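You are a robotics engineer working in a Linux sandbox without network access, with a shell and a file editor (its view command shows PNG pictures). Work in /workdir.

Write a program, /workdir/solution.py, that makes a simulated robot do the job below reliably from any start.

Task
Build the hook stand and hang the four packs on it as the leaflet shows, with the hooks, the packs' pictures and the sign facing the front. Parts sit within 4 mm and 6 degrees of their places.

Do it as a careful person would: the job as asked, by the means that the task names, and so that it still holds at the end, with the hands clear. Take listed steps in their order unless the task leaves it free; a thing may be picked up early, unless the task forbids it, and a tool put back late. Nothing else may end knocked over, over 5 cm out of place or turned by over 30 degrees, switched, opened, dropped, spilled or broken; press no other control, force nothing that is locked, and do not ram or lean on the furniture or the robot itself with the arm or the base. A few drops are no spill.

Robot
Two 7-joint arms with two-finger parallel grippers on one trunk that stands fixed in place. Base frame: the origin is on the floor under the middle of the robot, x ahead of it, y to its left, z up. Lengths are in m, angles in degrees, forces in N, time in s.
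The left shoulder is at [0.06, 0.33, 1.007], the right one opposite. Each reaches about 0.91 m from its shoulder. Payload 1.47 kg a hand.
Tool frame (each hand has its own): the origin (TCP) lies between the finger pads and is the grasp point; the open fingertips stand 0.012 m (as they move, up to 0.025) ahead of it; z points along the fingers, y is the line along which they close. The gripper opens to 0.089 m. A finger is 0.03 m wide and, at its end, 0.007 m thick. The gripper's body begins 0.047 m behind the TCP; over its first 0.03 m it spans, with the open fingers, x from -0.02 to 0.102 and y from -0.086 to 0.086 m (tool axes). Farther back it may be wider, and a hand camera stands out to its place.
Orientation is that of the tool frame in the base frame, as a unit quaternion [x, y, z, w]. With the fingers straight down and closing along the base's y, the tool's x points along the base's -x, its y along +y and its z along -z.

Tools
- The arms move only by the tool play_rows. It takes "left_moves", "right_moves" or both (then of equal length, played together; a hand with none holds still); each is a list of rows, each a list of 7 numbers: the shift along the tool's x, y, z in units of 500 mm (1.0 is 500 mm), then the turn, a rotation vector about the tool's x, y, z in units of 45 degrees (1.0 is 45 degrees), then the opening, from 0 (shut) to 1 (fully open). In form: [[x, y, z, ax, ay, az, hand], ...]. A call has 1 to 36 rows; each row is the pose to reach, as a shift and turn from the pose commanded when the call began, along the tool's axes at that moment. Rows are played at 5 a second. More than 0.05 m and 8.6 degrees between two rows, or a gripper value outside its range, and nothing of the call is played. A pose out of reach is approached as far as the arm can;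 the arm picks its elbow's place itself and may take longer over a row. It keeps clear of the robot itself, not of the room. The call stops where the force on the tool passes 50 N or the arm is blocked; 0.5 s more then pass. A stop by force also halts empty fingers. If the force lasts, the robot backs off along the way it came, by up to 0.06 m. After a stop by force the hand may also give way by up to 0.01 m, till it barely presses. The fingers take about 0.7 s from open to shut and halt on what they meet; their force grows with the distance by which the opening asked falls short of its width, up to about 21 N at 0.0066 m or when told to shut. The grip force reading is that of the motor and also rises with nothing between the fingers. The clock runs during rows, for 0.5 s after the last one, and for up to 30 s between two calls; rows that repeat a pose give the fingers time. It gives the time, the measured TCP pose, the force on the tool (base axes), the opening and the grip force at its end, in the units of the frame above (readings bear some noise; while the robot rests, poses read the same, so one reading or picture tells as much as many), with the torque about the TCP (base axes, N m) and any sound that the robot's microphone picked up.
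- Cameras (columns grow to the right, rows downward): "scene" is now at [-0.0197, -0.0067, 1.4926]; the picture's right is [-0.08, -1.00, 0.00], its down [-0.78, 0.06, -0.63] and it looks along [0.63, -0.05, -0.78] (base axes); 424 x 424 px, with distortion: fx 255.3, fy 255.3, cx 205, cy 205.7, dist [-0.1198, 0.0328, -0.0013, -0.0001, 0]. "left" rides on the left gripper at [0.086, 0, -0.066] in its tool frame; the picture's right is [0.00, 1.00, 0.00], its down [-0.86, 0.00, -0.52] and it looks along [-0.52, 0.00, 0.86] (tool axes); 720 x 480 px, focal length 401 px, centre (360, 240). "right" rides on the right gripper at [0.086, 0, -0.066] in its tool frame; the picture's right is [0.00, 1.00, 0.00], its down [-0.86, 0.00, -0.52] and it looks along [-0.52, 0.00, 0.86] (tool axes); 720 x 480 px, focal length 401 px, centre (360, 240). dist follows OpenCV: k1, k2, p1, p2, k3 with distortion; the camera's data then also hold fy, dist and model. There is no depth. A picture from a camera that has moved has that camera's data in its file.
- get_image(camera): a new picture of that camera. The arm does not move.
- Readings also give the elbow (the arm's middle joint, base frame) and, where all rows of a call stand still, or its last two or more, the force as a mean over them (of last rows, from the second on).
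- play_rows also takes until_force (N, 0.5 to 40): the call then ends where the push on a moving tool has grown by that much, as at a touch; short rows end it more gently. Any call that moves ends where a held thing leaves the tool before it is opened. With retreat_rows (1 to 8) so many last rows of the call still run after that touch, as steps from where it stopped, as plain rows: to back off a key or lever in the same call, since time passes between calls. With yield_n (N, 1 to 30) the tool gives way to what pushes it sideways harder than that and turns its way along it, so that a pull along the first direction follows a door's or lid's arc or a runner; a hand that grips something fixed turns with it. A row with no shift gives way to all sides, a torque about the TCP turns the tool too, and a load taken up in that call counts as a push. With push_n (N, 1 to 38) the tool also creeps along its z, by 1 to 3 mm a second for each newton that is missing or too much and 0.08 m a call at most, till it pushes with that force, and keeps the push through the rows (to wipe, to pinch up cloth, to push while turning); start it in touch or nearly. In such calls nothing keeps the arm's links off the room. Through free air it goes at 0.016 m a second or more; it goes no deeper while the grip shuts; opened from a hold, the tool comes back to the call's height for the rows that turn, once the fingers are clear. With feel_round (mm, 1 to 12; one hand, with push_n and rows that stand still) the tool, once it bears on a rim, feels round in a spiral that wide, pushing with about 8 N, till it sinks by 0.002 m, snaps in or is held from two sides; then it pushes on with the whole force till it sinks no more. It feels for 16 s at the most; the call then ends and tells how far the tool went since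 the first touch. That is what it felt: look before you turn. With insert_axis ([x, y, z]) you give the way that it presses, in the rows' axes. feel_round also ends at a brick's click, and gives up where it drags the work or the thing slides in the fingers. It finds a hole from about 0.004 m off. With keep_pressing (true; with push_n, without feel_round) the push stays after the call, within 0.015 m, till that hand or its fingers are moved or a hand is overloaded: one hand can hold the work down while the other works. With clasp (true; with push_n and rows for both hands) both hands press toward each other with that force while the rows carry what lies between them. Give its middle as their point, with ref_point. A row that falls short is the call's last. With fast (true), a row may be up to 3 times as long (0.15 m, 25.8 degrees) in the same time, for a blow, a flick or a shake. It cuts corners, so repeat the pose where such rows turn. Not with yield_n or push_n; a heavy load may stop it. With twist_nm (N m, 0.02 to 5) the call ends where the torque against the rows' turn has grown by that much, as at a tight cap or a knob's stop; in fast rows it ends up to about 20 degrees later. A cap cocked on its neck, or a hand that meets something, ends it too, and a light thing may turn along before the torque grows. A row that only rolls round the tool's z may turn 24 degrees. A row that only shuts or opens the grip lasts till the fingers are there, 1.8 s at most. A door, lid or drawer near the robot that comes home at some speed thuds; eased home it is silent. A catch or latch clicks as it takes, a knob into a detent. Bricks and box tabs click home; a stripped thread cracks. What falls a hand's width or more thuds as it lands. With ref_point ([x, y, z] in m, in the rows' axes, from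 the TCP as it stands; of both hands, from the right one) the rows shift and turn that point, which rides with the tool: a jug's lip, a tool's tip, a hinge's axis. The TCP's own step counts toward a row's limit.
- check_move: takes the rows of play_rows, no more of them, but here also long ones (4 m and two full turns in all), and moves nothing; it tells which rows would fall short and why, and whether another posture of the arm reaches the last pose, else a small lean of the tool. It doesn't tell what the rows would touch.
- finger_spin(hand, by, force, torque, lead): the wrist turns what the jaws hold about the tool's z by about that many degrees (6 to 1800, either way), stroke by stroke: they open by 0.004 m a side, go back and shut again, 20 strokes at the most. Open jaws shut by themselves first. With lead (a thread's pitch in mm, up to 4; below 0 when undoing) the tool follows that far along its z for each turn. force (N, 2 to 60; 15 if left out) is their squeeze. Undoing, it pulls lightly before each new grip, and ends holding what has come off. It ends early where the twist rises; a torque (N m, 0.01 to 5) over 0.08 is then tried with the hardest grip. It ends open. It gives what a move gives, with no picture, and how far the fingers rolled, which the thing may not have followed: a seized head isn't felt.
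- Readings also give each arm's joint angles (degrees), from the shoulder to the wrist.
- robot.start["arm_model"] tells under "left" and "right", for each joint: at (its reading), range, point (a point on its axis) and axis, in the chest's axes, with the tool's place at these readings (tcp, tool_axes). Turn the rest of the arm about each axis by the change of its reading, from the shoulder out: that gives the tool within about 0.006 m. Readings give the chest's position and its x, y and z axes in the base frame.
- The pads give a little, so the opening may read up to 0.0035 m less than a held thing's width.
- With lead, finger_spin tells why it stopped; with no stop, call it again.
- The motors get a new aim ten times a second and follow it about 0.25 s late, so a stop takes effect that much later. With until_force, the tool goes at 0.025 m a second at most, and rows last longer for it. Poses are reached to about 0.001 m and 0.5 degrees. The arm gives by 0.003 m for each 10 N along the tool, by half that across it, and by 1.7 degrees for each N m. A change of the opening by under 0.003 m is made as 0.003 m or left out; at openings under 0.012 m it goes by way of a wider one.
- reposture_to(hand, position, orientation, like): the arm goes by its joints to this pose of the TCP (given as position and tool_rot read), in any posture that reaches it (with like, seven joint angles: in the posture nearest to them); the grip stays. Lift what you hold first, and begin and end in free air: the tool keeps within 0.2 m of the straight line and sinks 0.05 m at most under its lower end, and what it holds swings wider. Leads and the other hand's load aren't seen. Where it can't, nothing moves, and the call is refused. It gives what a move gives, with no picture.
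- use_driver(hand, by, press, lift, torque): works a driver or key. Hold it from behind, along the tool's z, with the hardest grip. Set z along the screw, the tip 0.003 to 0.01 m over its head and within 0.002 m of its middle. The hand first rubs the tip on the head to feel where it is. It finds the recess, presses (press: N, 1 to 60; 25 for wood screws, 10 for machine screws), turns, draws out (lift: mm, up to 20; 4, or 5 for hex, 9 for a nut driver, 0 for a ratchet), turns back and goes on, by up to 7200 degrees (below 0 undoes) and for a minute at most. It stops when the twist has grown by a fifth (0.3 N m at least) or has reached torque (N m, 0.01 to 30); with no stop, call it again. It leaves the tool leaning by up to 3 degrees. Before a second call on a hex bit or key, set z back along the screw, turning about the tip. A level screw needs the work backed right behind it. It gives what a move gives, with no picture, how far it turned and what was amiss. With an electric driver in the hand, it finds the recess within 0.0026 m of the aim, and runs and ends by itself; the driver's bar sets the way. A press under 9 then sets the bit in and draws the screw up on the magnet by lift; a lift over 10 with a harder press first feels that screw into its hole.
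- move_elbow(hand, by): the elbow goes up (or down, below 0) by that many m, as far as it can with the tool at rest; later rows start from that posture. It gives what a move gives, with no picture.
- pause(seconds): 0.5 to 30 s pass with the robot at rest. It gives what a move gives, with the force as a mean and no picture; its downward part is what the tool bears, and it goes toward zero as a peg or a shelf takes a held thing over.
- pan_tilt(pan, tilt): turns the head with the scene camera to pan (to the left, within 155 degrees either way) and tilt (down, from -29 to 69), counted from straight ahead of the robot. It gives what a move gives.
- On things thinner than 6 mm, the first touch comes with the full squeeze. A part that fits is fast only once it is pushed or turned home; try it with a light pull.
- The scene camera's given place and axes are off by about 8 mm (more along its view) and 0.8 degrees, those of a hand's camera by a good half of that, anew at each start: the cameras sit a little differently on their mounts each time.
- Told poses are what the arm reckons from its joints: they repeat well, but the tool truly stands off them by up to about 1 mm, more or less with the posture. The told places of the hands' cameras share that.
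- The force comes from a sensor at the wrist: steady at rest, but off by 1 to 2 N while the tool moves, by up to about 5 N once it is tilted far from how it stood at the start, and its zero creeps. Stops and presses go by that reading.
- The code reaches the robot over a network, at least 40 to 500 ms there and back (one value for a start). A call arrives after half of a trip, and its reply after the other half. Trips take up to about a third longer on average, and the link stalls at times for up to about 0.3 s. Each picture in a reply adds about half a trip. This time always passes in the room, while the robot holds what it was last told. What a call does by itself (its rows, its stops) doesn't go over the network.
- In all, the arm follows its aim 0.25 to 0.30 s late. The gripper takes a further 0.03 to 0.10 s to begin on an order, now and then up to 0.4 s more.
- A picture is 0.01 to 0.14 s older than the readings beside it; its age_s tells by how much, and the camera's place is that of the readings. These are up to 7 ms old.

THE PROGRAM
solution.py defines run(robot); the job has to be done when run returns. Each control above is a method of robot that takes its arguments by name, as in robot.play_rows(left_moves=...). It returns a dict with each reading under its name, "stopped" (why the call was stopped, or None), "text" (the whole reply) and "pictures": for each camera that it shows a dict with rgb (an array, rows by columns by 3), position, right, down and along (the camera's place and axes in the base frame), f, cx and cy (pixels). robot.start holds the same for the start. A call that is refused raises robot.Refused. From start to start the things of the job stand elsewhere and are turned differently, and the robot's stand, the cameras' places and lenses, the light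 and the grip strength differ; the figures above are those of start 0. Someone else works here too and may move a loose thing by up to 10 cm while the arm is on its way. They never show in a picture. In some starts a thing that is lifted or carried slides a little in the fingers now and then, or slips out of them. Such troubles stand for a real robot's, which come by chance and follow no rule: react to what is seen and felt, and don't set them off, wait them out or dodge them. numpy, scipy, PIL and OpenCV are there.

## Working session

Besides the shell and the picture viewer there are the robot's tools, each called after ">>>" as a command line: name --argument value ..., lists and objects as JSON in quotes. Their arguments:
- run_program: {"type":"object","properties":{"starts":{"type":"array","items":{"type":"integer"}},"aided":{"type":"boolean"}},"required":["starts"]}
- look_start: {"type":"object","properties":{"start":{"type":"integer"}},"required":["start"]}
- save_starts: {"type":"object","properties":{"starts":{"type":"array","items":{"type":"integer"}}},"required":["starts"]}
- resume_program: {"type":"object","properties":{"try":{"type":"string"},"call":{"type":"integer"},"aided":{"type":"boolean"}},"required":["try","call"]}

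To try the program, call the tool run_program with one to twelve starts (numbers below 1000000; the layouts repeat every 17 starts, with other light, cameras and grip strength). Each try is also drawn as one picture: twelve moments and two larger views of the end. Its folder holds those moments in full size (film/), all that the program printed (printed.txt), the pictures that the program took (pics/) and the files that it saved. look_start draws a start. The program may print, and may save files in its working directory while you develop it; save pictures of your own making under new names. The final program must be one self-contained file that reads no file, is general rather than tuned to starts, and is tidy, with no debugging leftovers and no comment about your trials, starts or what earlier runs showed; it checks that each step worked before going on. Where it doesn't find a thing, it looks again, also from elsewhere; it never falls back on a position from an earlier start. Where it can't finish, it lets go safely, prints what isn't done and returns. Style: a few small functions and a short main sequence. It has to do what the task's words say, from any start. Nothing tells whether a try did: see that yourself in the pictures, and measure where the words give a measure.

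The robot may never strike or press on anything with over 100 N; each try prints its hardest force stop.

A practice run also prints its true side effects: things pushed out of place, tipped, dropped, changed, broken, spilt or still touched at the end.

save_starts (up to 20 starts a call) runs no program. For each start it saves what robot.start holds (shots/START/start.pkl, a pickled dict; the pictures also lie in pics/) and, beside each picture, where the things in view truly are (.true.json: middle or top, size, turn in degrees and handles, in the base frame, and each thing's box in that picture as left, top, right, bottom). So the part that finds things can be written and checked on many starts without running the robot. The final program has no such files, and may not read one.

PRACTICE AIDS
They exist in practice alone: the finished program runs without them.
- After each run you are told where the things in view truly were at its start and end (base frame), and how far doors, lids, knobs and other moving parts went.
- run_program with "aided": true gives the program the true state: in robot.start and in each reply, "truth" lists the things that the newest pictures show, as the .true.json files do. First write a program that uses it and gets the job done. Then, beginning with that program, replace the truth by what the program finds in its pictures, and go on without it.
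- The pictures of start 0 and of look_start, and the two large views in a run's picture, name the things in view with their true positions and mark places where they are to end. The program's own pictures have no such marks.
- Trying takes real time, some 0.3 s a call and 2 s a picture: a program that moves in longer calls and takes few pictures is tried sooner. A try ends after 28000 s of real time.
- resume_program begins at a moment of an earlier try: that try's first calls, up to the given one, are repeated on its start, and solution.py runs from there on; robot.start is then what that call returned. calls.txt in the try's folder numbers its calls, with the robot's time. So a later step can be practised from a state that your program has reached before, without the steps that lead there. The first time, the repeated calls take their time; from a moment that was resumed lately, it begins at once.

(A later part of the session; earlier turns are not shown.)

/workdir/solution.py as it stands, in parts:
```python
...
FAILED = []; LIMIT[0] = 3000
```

>>> run_program --starts '[1,2,6,9,11,13]' --aided true

```text
start 1: the program ran to its end; ended at 783 s after 329 calls; force stops 0; side effects: none; picture: runs/031_start1/film.png
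truly, at the start (base frame, m): stand base middle [0.672, 0.102, 0.765], turned -67.0 degrees; stand post middle [0.629, 0.533, 0.853], turned -68.0 degrees; stand post middle [0.663, 0.45, 0.853], turned -68.0 degrees; cross bar middle [0.516, 0.104, 0.753], turned -94.0 degrees; display hook middle [0.522, 0.519, 0.78], turned -68.0 degrees; display hook middle [0.54, 0.474, 0.78], turned -68.0 degrees; display hook middle [0.558, 0.43, 0.78], turned -68.0 degrees; display hook middle [0.576, 0.385, 0.78], turned -68.0 degrees; hair tie pack middle [0.527, -0.164, 0.788], turned -85.0 degrees; dental floss pack middle [0.744, -0.161, 0.788], turned -128.0 degrees; plaster pack middle [0.627, -0.137, 0.788], turned 34.0 degrees; lip balm pack middle [0.644, -0.292, 0.788], turned -47.0 degrees; offer sign middle [0.457, 0.033, 0.769], turned 91.0 degrees; parts board middle [0.591, 0.469, 0.765], turned -68.0 degrees
truly, at the end (base frame, m): stand base middle [0.621, 0.15, 0.765], turned -54.0 degrees; stand post middle [0.565, 0.277, 0.849], turned -54.0 degrees; stand post middle [0.822, 0.185, 0.748], turned -53.0 degrees; cross bar middle [0.494, 0.677, 0.753], turned 0.0 degrees; display hook middle [0.522, 0.519, 0.78], turned -68.0 degrees; display hook middle [0.54, 0.474, 0.78], turned -68.0 degrees; display hook middle [0.558, 0.43, 0.78], turned -68.0 degrees; display hook middle [0.576, 0.385, 0.78], turned -68.0 degrees; hair tie pack middle [0.527, -0.164, 0.788], turned -85.0 degrees; dental floss pack middle [0.744, -0.161, 0.788], turned -128.0 degrees; plaster pack middle [0.627, -0.137, 0.788], turned 34.0 degrees; lip balm pack middle [0.644, -0.292, 0.788], turned -47.0 degrees; offer sign middle [0.457, 0.033, 0.769], turned 91.0 degrees

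start 2: the program ran to its end; ended at 3453 s after 1879 calls; force stops 0; side effects: hk hook1 on the floor; hk sign on the floor; hk hook3 is still touched; picture: runs/031_start2/film.png
truly, at the start (base frame, m): stand base middle [0.665, 0.017, 0.765], turned -106.0 degrees; stand post middle [0.748, 0.406, 0.853], turned -66.0 degrees; stand post middle [0.785, 0.324, 0.853], turned -66.0 degrees; cross bar middle [0.523, -0.024, 0.753], turned 91.0 degrees; display hook middle [0.641, 0.387, 0.78], turned -66.0 degrees; display hook middle [0.661, 0.344, 0.78], turned -66.0 degrees; display hook middle [0.68, 0.3, 0.78], turned -66.0 degrees; display hook middle [0.7, 0.256, 0.78], turned -66.0 degrees; hair tie pack middle [0.493, -0.312, 0.788], turned -42.0 degrees; dental floss pack middle [0.776, -0.227, 0.788], turned -76.0 degrees; plaster pack middle [0.543, -0.207, 0.788], turned -134.0 degrees; lip balm pack middle [0.622, -0.29, 0.788], turned -68.0 degrees; offer sign middle [0.446, 0.047, 0.769], turned 80.0 degrees; parts board middle [0.712, 0.34, 0.765], turned -66.0 degrees
truly, at the end (base frame, m): stand base middle [0.587, 0.013, 0.765], turned -107.0 degrees; stand post middle [0.654, 0.133, 0.849], turned -107.0 degrees; stand post middle [0.577, -0.125, 0.849], turned -107.0 degrees; cross bar middle [0.615, 0.004, 0.921], turned 73.0 degrees; display hook middle [0.64, 0.387, 0.78], turned -66.0 degrees; display hook middle [0.283, 0.092, 0.006], turned 113.0 degrees; display hook middle [0.595, 0.044, 0.92], turned -107.0 degrees; display hook middle [0.615, 0.107, 0.966], turned -107.0 degrees; hair tie pack middle [0.493, -0.312, 0.788], turned -42.0 degrees; dental floss pack middle [0.776, -0.227, 0.788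], turned -76.0 degrees; plaster pack middle [0.543, -0.207, 0.788], turned -134.0 degrees; lip balm pack middle [0.622, -0.29, 0.788], turned -68.0 degrees; offer sign middle [0.275, 0.297, 0.029], turned -180.0 degrees; leaflet middle [0.982, 0.028, 1.013], turned -90.0 degrees; parts board middle [0.711, 0.34, 0.765], turned -66.0 degrees

start 6: the program ran to its end; ended at 327 s after 172 calls; force stops 0; side effects: none; picture: runs/031_start6/film.png
truly, at the start (base frame, m): stand base middle [0.645, -0.096, 0.765], turned 80.0 degrees; stand post middle [0.526, 0.31, 0.853], turned -64.0 degrees; stand post middle [0.565, 0.229, 0.853], turned -64.0 degrees; cross bar middle [0.511, -0.202, 0.753], turned -87.0 degrees; display hook middle [0.42, 0.289, 0.78], turned -64.0 degrees; display hook middle [0.44, 0.246, 0.78], turned -64.0 degrees; display hook middle [0.461, 0.203, 0.78], turned -64.0 degrees; display hook middle [0.482, 0.159, 0.78], turned -64.0 degrees; hair tie pack middle [0.447, -0.411, 0.788], turned -77.0 degrees; dental floss pack middle [0.589, -0.305, 0.788], turned -130.0 degrees; plaster pack middle [0.537, -0.392, 0.788], turned 158.0 degrees; lip balm pack middle [0.678, -0.365, 0.788], turned -68.0 degrees; offer sign middle [0.394, -0.144, 0.769], turned -101.0 degrees; parts board middle [0.492, 0.244, 0.765], turned -64.0 degrees
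truly, at the end (base frame, m): stand base middle [0.645, -0.096, 0.765], turned 80.0 degrees; stand post middle [0.526, 0.31, 0.853], turned -64.0 degrees; stand post middle [0.565, 0.229, 0.853], turned -64.0 degrees; cross bar middle [0.626, -0.398, 0.753], turned -119.0 degrees; display hook middle [0.42, 0.289, 0.78], turned -64.0 degrees; display hook middle [0.44, 0.246, 0.78], turned -64.0 degrees; display hook middle [0.461, 0.203, 0.78], turned -64.0 degrees; display hook middle [0.482, 0.159, 0.78], turned -64.0 degrees; hair tie pack middle [0.447, -0.411, 0.788], turned -77.0 degrees; dental floss pack middle [0.589, -0.305, 0.788], turned -130.0 degrees; plaster pack middle [0.537, -0.392, 0.788], turned 158.0 degrees; lip balm pack middle [0.683, -0.368, 0.788], turned -70.0 degrees; offer sign middle [0.494, -0.57, 0.769], turned -154.0 degrees

start 9: the program ran to its end; ended at 3657 s after 1573 calls; force stops 0; side effects: none; picture: runs/031_start9/film.png
truly, at the start (base frame, m): stand base middle [0.533, -0.011, 0.765], turned 89.0 degrees; stand post middle [0.562, 0.37, 0.853], turned -109.0 degrees; stand post middle [0.533, 0.284, 0.853], turned -109.0 degrees; cross bar middle [0.774, 0.11, 0.753], turned -66.0 degrees; display hook middle [0.47, 0.429, 0.78], turned -109.0 degrees; display hook middle [0.455, 0.384, 0.78], turned -109.0 degrees; display hook middle [0.44, 0.338, 0.78], turned -109.0 degrees; display hook middle [0.424, 0.293, 0.78], turned -109.0 degrees; hair tie pack middle [0.589, -0.242, 0.788], turned 57.0 degrees; dental floss pack middle [0.674, -0.252, 0.788], turned -48.0 degrees; plaster pack middle [0.42, -0.134, 0.788], turned -21.0 degrees; lip balm pack middle [0.684, -0.191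, 0.788], turned -99.0 degrees; offer sign middle [0.366, 0.058, 0.769], turned -88.0 degrees; parts board middle [0.49, 0.346, 0.765], turned -109.0 degrees
truly, at the end (base frame, m): stand base middle [0.533, -0.011, 0.765], turned 89.0 degrees; stand post middle [0.5, -0.146, 0.849], turned -91.0 degrees; stand post middle [0.505, 0.124, 0.849], turned -1.0 degrees; cross bar middle [0.503, -0.011, 0.921], turned -91.0 degrees; display hook middle [0.555, 0.355, 0.78], turned -110.0 degrees; display hook middle [0.673, 0.247, 0.749], turned 148.0 degrees; display hook middle [0.439, 0.338, 0.78], turned -109.0 degrees; display hook middle [0.424, 0.293, 0.78], turned -109.0 degrees; hair tie pack middle [0.589, -0.242, 0.788], turned 57.0 degrees; dental floss pack middle [0.674, -0.252, 0.788], turned -48.0 degrees; plaster pack middle [0.42, -0.134, 0.788], turned -21.0 degrees; lip balm pack middle [0.684, -0.191, 0.788], turned -99.0 degrees; offer sign middle [0.366, 0.058, 0.769], turned -88.0 degrees; parts board middle [0.49, 0.346, 0.765], turned -109.0 degrees; leaflet middle [0.933, 0.068, 1.013], turned -89.0 degrees

start 11: the program ran to its end; ended at 3366 s after 1659 calls; force stops 0; side effects: none; picture: runs/031_start11/film.png
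truly, at the start (base frame, m): stand base middle [0.575, -0.044, 0.765], turned -98.0 degrees; stand post middle [0.673, 0.314, 0.853], turned -90.0 degrees; stand post middle [0.674, 0.224, 0.853], turned -90.0 degrees; cross bar middle [0.444, 0.025, 0.753], turned -91.0 degrees; display hook middle [0.568, 0.341, 0.78], turned -90.0 degrees; display hook middle [0.568, 0.293, 0.78], turned -90.0 degrees; display hook middle [0.569, 0.245, 0.78], turned -90.0 degrees; display hook middle [0.569, 0.197, 0.78], turned -90.0 degrees; hair tie pack middle [0.457, -0.39, 0.788], turned -101.0 degrees; dental floss pack middle [0.572, -0.29, 0.788], turned 130.0 degrees; plaster pack middle [0.407, -0.261, 0.788], turned -135.0 degrees; lip balm pack middle [0.635, -0.297, 0.788], turned -83.0 degrees; offer sign middle [0.374, 0.022, 0.769], turned -85.0 degrees; parts board middle [0.614, 0.269, 0.765], turned -90.0 degrees
truly, at the end (base frame, m): stand base middle [0.575, -0.044, 0.765], turned -98.0 degrees; stand post middle [0.623, 0.086, 0.849], turned -98.0 degrees; stand post middle [0.587, -0.182, 0.849], turned -97.0 degrees; cross bar middle [0.605, -0.048, 0.921], turned -98.0 degrees; display hook middle [0.43, -0.126, 0.746], turned -23.0 degrees; display hook middle [0.861, 0.143, 0.746], turned -110.0 degrees; display hook middle [0.694, 0.003, 0.747], turned -87.0 degrees; display hook middle [0.588, 0.053, 0.92], turned -98.0 degrees; hair tie pack middle [0.457, -0.39, 0.788], turned -101.0 degrees; dental floss pack middle [0.572, -0.29, 0.788], turned 130.0 degrees; plaster pack middle [0.407, -0.261, 0.788], turned -135.0 degrees; lip balm pack middle [0.635, -0.297, 0.788], turned -83.0 degrees; offer sign middle [0.374, 0.022, 0.769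], turned -85.0 degrees

start 13: the program ran to its end; ended at 3506 s after 1763 calls; force stops 0; side effects: hk hook2 on the floor; picture: runs/031_start13/film.png
truly, at the start (base frame, m): stand base middle [0.739, -0.115, 0.765], turned -90.0 degrees; stand post middle [0.679, 0.297, 0.853], turned -66.0 degrees; stand post middle [0.716, 0.215, 0.853], turned -66.0 degrees; cross bar middle [0.546, -0.114, 0.753], turned -103.0 degrees; display hook middle [0.572, 0.279, 0.78], turned -66.0 degrees; display hook middle [0.592, 0.235, 0.78], turned -66.0 degrees; display hook middle [0.611, 0.192, 0.78], turned -66.0 degrees; display hook middle [0.63, 0.148, 0.78], turned -66.0 degrees; hair tie pack middle [0.654, -0.346, 0.788], turned -85.0 degrees; dental floss pack middle [0.601, -0.355, 0.788], turned -90.0 degrees; plaster pack middle [0.535, -0.311, 0.788], turned -117.0 degrees; lip balm pack middle [0.715, -0.332, 0.788], turned -50.0 degrees; offer sign middle [0.453, -0.153, 0.769], turned -82.0 degrees; parts board middle [0.643, 0.232, 0.765], turned -66.0 degrees
truly, at the end (base frame, m): stand base middle [0.504, -0.077, 0.765], turned -88.0 degrees; stand post middle [0.528, 0.059, 0.849], turned -88.0 degrees; stand post middle [0.539, -0.211, 0.849], turned -88.0 degrees; cross bar middle [0.534, -0.076, 0.921], turned -88.0 degrees; display hook middle [0.572, 0.279, 0.78], turned -66.0 degrees; display hook middle [0.591, 0.235, 0.78], turned -66.0 degrees; display hook middle [0.5, 0.021, 0.92], turned -88.0 degrees; hair tie pack middle [0.654, -0.346, 0.788], turned -85.0 degrees; dental floss pack middle [0.603, -0.367, 0.788], turned -71.0 degrees; plaster pack middle [0.53, -0.316, 0.788], turned -151.0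 degrees; lip balm pack middle [0.715, -0.332, 0.788], turned -50.0 degrees; offer sign middle [0.545, -0.476, 0.769], turned -30.0 degrees; parts board middle [0.643, 0.232, 0.765], turned -66.0 degrees; leaflet middle [0.977, -0.077, 1.013], turned -90.0 degrees
```

```bash
cd /workdir && cp tmp/solution_v10_final.py solution.py; cat > dev/inj.sh <<'E'
cd /workdir; for d in runs/$1*; do echo "== $d"; grep -E '^DROP|^PLACED|^FAILED|Trying|^Stopped|^END|Error|^RESULT' $d/printed.txt | grep -v 'injected' | sed 's/Trying again: /  T /; s/  */ /g' | cut -c1-${2:-75} | uniq -c | sed 's/^ *1 //; s/^ *//' ; done
E
sh dev/inj.sh 031
```

```text
== runs/031_start1
DROP cross bar 0.79 [ 497.9 677.8 1000.6]
PLACED post 2
DROP post 1 0.89 [730. 114.2 918.6]
11  T no grasp takes the post 1 toward its place.
FAILED post 1 the post 1 could not be put in its place
Stopped: the post 1 could not be put in its place. Not done: post 1, cross 
RESULT BAD post -1,-1,0/0/0 post -45,153,-101/1/90 bar -501,177,-168/54/0 h
END calls 327 real 774 cpu 219
== runs/031_start11
PLACED post 2
DROP post 1 0.85 [ 621.3 -124.6 916.4]
PLACED post 1
DROP cross bar 0.49 [522.8 13.2 938.8]
T no grasp takes the cross bar toward its place.
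PLACED cross bar
DROP hook 1 0.12 [561.8 199.4 895.7]
PLACED hook 1
DROP hook 2 0.80 [ 563.7 8. 1053. ]
7  T no grasp takes the hook 2 toward its place.
T the hook 2 is not where it was.
T no grasp takes the hook 2 toward its place.
T the hook 2 is not where it was.
T no grasp takes the hook 2 toward its place.
FAILED hook 2 the hook 2 could not be put in its place
DROP hook 3 0.53 [ 597.1 102.1 1005. ]
T the fingers did not get hold of the hook 3.
10  T the hook 3 is not where it was.
FAILED hook 3 the hook 3 could not be put in its place
DROP hook 4 0.97 [ 556.6 -145.2 991.8]
if time.time() - T0 > LIMIT[0]: raise TimeoutError
TimeoutError
RESULT BAD post 0,0,0/0/0 post 0,0,0/1/0 bar 0,0,0/0/0 hook 1,0,0/0/3 hook 
END calls 1657 real 3001 cpu 894
== runs/031_start13
DROP sign 0.01 [ 453. -153.7 824.1]
DROP cross bar 0.22 [ 555.1 -164.3 901.5]
11  T no grasp takes the cross bar toward its place.
T the cross bar could not be put in its place.
3  T no grasp takes the cross bar toward its place.
PLACED post 2
DROP post 1 0.74 [620.4 -96.4 927.3]
PLACED post 1
PLACED cross bar
DROP hook 1 0.75 [ 465.6 11.6 1086.9]
PLACED hook 1
DROP hook 2 0.08 [606. 193.2 883.2]
T the left arm does not get there: it found no way there; nothing moved.
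2  T the hook 2 is not where it was.
T no grasp takes the hook 2 toward its place.
2  T the hook 2 is not where it was.
T the left arm does not get there: it found no way there; nothing moved.
if time.time() - T0 > LIMIT[0]: raise TimeoutError
TimeoutError
RESULT BAD post 0,0,0/0/0 post 0,0,0/0/0 bar 0,0,0/0/0 hook 1,0,0/0/1 hook 
END calls 1753 real 3002 cpu 794
== runs/031_start2
DROP cross bar 0.79 [ 579.4 -431.8 890. ]
PLACED post 2
DROP post 1 0.89 [618.7 -78.8 920.9]
PLACED post 1
PLACED cross bar
DROP hook 2 0.31 [662. 249. 956.]
PLACED hook 2
DROP hook 3 0.95 [ 568.8 -22.8 1000.7]
T the hook 3 has slipped out of the fingers.
T the left arm was stopped (left hand): the held thing left the tool; the 
4  T the hook 3 is not where it was.
T the fingers did not get hold of the hook 3.
2  T the hook 3 is not where it was.
FAILED hook 3 the hook 3 could not be put in its place
DROP hook 1 0.48 [651.4 182.6 990.4]
T no grasp takes the hook 1 toward its place.
T the hook 1 is not where it was.
if time.time() - T0 > LIMIT[0]: raise TimeoutError
TimeoutError
RESULT BAD post 1,0,0/0/0 post 0,0,0/0/0 bar 1,-1,0/0/0 hook 1,0,46/0/1 hoo
END calls 1877 real 3001 cpu 798
== runs/031_start6
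DROP sign 0.85 [ 473.7 -552.5 905.6]
DROP cross bar 0.49 [ 571.3 -376.1 900.6]
Stopped: the cross bar is not to be seen. Not done: post 1, post 2, cross b
RESULT BAD post 441,105,4/36/0 post 171,105,4/36/0 bar -301,-64,-168/-19/14
END calls 170 real 321 cpu 78
== runs/031_start9
DROP post 1 0.24 [524.8 284.6 946.1]
PLACED post 1
PLACED post 2
DROP cross bar 0.25 [666.8 51.2 946.1]
PLACED cross bar
DROP hook 4 0.20 [512.4 371. 880.7]
11  T the hook 4 is not where it was.
FAILED hook 4 the hook 4 could not be put in its place
DROP hook 3 0.70 [ 537.6 123.4 1020.1]
if time.time() - T0 > LIMIT[0]: raise TimeoutError
TimeoutError
RESULT BAD post -1,0,0/0/0 post -1,0,0/0/0 bar -1,0,0/0/0 hook 360,-135,-17
END calls 1571 real 3002 cpu 765
```

```bash
cd /workdir && cat > dev/seg.sh <<'E'
# seg.sh run 'from-regex' n [width]
cd /workdir; echo "== $1 $2"; grep -v '^ *$' runs/$1/printed.txt | sed -n "/$2/,\$p" | sed '/LOCATE base/,/located/d' | sed 's/play_rows //; s/until_force/uf/; s/  */ /g; s/cpu [0-9]*//; s/\[ /[/g' | head -$3 | cut -c1-${4:-130}
E
sh dev/seg.sh 031_start11 'DROP hook 2' 14; sh dev/seg.sh 031_start11 'DROP hook 3' 32; sh dev/seg.sh 031_start9 'DROP hook 4' 16
```

```text
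== 031_start11 DROP hook 2
DROP hook 2 0.80 [563.7 8. 1053. ]
Trying again: injected drop.
#377 LOCATE hook 2
 v386 best hook 2 2 0.12 [567. 8.2 1034.4] err [-21. -44.8 114.4] yaw 3.8 tilt 0.6/3 
 v389 best hook 2 1 0.78 [527.8 -32.8 754.8] err [-166.2 -35.8 7.8] yaw 77.7 tilt 7.5/167 
 v398 best hook 2 2 0.24 [527.4 -33.4 755.2] err [-166.6 -36.4 8.2] yaw 79.5 tilt 8.5/167 
 v394 best hook 2 2 0.28 [513. -76.4 756.9] err [-181. -79.4 9.9] yaw 67.7 tilt 7.2/167 
 v389 best hook 2 1 0.75 [582.9 -263.1 784.6] err [-111.1 -266.1 37.6] yaw 101.5 tilt 6.2/167 
 v406 best hook 2 2 0.18 [583.7 -260. 784. ] err [-110.3 -263. 37. ] yaw 97.5 tilt 6.0/167 
 v403 best hook 2 2 0.51 [624.7 -174. 758.1] err [-69.3 -177. 11.1] yaw -96.6 tilt 10.8/167 
 v389 best hook 2 1 0.62 [377.1 152.1 777.5] err [-189.9 -140.9 -2.5] yaw 9.4 tilt 90.3/3 
 v413 best hook 2 2 0.33 [378.4 151. 776.8] err [-188.6 -142. -3.2] yaw 11.4 tilt 91.6/3 
 v410 best hook 2 2 0.48 [365.2 128.8 760.5] err [-201.8 -164.2 -19.5] yaw 103.8 tilt 7.3/3 
 v416 best hook 2 1 0.90 [694.4 2.9 746.8] err [0.4 -0.1 -0.2] yaw -0.4 tilt 169.8/167 
== 031_start11 DROP hook 3
DROP hook 3 0.53 [597.1 102.1 1005. ]
Trying again: injected drop.
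#1079 LOCATE hook 3
 v1088 best hook 3 2 0.33 [597.3 105. 934.7] err [9.3 52. 14.7] yaw 0.1 tilt 2.3/3 
 v1091 best hook 3 1 0.91 [858.2 143.6 748.1] err [-2.8 0.6 2.1] yaw 2.2 tilt 89.8/90 
 v1091 best hook 3 1 0.76 [523.2 -32.8 754.6] err [-170.8 -35.8 7.6] yaw 179.9 tilt 89.3/167 
 v1100 best hook 3 2 0.00 [523.2 -32.8 754.6] err [-170.8 -35.8 7.6] yaw 179.9 tilt 89.3/167 
 v1096 best hook 3 2 0.23 [511.3 -77.9 757.7] err [-182.7 -80.9 10.7] yaw 65.3 tilt 5.6/167 
 v1091 best hook 3 1 0.71 [403.4 -221.5 794.1] err [-184.6 -274.5 -125.9] yaw 84.4 tilt 6.2/3 
 v1106 best hook 3 2 0.00 [403.4 -221.5 794.1] err [-184.6 -274.5 -125.9] yaw 84.4 tilt 6.2/3 
 v1103 best hook 3 2 0.00 [416.3 -246.6 776.5] err [-171.7 -299.6 -143.5] yaw 86.6 tilt 90.0/3 
 v1110 best hook 3 1 0.88 [694.6 2.9 748.2] err [0.6 -0.1 1.2] yaw -179.8 tilt 8.0/167 
 v1110 best hook 3 1 0.85 [855.9 141.4 749.3] err [-5.1 -1.6 3.3] yaw -27.4 tilt 92.9/90 
 v1110 best hook 3 1 0.62 [522.2 -28.5 755.1] err [-171.8 -31.5 8.1] yaw 73.2 tilt 6.7/167 
 v1119 best hook 3 2 0.24 [521.1 -28.9 755.4] err [-172.9 -31.9 8.4] yaw 70.5 tilt 6.5/167 
 v1115 best hook 3 2 0.43 [515.2 -16.3 756.2] err [-178.8 -19.3 9.2] yaw 79.2 tilt 7.1/167 
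 v1124 best hook 3 1 0.77 [311.8 587.2 749.9] err [-254.2 246.2 -30.1] yaw -80.9 tilt 6.1/3 
 v1139 best hook 3 2 0.14 [312.7 587. 747.8] err [-275.3 534. -172.2] yaw -70.1 tilt 7.1/3 
 v1136 best hook 3 2 0.34 [321. 572.9 747.2] err [-267. 519.9 -172.8] yaw 0.5 tilt 89.9/3 
 v1127 best hook 3 1 0.79 [694. 1. 748.6] err [0. -2. 1.6] yaw -2.9 tilt 169.3/167 
 v1130 best hook 3 1 0.74 [696.9 214.2 811.4] err [-164.1 71.2 65.4] yaw 107.7 tilt 88.6/90 
 v1146 best hook 3 2 0.09 [698.6 212.5 811.4] err [-162.4 69.5 65.4] yaw 110.3 tilt 89.0/90 
 v1142 best hook 3 2 0.22 [645. 228.2 788. ] err [57. 175.2 -132. ] yaw 101.1 tilt 5.4/3 
 v1133 best hook 3 1 0.81 [860.1 143.2 746.4] err [-0.9 0.2 0.4] yaw 6.7 tilt 89.4/90 
 v1149 best hook 3 1 0.73 [315.2 561.8 780.7] err [-250.8 220.8 0.7] yaw -0.5 tilt 85.9/3 
 v1164 best hook 3 2 0.16 [312.7 557.7 781.5] err [-275.3 504.7 -138.5] yaw 8.8 tilt 81.8/3 
 v1161 best hook 3 2 0.41 [309.4 572.2 775.3] err [-278.6 519.2 -144.7] yaw -173.6 tilt 90.8/3 
 v1152 best hook 3 1 0.71 [316. 676.9 753.4] err [-272. 623.9 -166.6] yaw -70.9 tilt 6.5/3 
 v1170 best hook 3 2 0.14 [312.5 674.7 751.7] err [-275.5 621.7 -168.3] yaw -66.4 tilt 6.4/3 
 v1167 best hook 3 2 0.34 [300.2 648.2 747.1] err [-287.8 595.2 -172.9] yaw -81.8 tilt 6.3/3 
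 v1155 best hook 3 1 0.87 [693.4 1.9 745.8] err [-0.6 -1.1 -1.2] yaw -0.4 tilt 166.7/167 
 v1158 best hook 3 1 0.88 [528.5 -25.7 757.4] err [-165.5 -28.7 10.4] yaw 78.1 tilt 7.4/167 
== 031_start9 DROP hook 4
DROP hook 4 0.20 [512.4 371. 880.7]
Trying again: injected drop.
#260 LOCATE hook 4
 v269 best hook 4 2 0.36 [512.4 372. 850.8] err [-42.6 17. 70.8] yaw -41.7 tilt 2.9/90 
 v272 best hook 4 1 0.69 [564.2 11.8 756.4] err [140.2 -281.2 -23.6] yaw 103.6 tilt 7.8/2 
 v275 best hook 4 1 0.25 [564.5 10.4 756.8] err [140.5 -282.6 -23.2] yaw 106.4 tilt 8.3/2 
 v275 best hook 4 1 0.39 [568.4 -69.2 753.9] err [144.4 -362.2 -26.1] yaw -103.2 tilt 170.3/2 
 v272 best hook 4 1 0.57 [462.9 336.5 781. ] err [23.9 -1.5 1. ] yaw -173.6 tilt 169.8/2 
 v281 best hook 4 2 0.36 [463.7 335.6 779.5] err [24.7 -2.4 -0.5] yaw -172.1 tilt 168.2/2 
 v278 best hook 4 2 0.39 [487.3 305.3 771.9] err [48.3 -32.7 -8.1] yaw -94.6 tilt 6.7/2 
 v272 best hook 4 1 0.60 [531.8 316.7 774.1] err [-23.2 -38.3 -5.9] yaw -89.6 tilt 167.5/90 
 v287 best hook 4 2 0.00 [531.8 316.7 774.1] err [-23.2 -38.3 -5.9] yaw -89.6 tilt 167.5/90 
 v284 best hook 4 2 0.53 [538.3 316.9 799. ] err [-16.7 -38.1 19. ] yaw 177.6 tilt 91.0/90 
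 v290 best hook 4 1 0.69 [324. 383.2 777.4] err [-115. 45.2 -2.6] yaw -68.1 tilt 89.8/2 
 v296 best hook 4 2 0.19 [324.9 386.7 776.5] err [-114.1 48.7 -3.5] yaw -70.9 tilt 91.6/2 
 v293 best hook 4 2 0.39 [304.3 382.5 821.2] err [-134.7 44.5 41.2] yaw -72.5 tilt 92.3/2 
```

```bash
cd /workdir && cmp solution.py tmp/solution_v10_final.py && echo same && wc -l src/*.py && ls dev tmp | head -120
```

```text
same
  315 src/1_shapes.py
  300 src/2_vision.py
  151 src/3_arm.py
  215 src/4_bench.py
  204 src/5_survey.py
  283 src/6_skills.py
  195 src/7_stand.py
 1663 total
dev:
crop.py
dims.py
dry.py
dry.sh
dryfall.py
dryfall.sh
exp1.py
exp1b.py
exp2.py
found.py
held.py
hist.py
inj.sh
inject.py
layouts.py
lib0.py
lib1.py
measure.py
mk.sh
mont.py
off.py
ortho.py
ov.py
packs.py
res.sh
rf.py
seg.sh
slides.py
st.py
sub.py
sv.py
t_col.py
t_feas.py
t_survey.py
tl.sh
tr.sh
why.py
wrap.py
x.sh

tmp:
a.png
all.txt
b.png
b1.png
b2.png
c.png
c1.py
c2.py
c3.py
cf.py
d1
d1.py
d2
d2.py
dd5
dd9
df1
df11
df3
df4
df9
dry0.png
dry1.png
dry10.png
dry11.png
dry12.png
dry13.png
dry14.png
dry15.png
dry16.png
dry2.png
dry3.png
dry4.png
dry5.png
dry6.png
dry7.png
dry8.png
dry9.png
e.py
f1
f2
g.py
h1.pkl
h1.py
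h2.pkl
h2.py
h3.py
h4.py
h5.py
h6.py
inject.txt
l.py
lift.py
m0.png
m1.png
m1.py
m2.png
meas.pkl
o1
o1.txt
o2
old_solution.py
ov_bar0.png
ov_bar1.png
ov_bar1_.png
ov_bar3_.png
ov_base3_.png
ov_hook0.png
ov_hook1.png
ov_hook1_.png
ov_hook2.png
ov_hook2_.png
ov_hook3.png
ov_lbase0.png
ov_lbase2.png
ov_lbase3.png
ov_lbase5.png
ov_pack0.png
```

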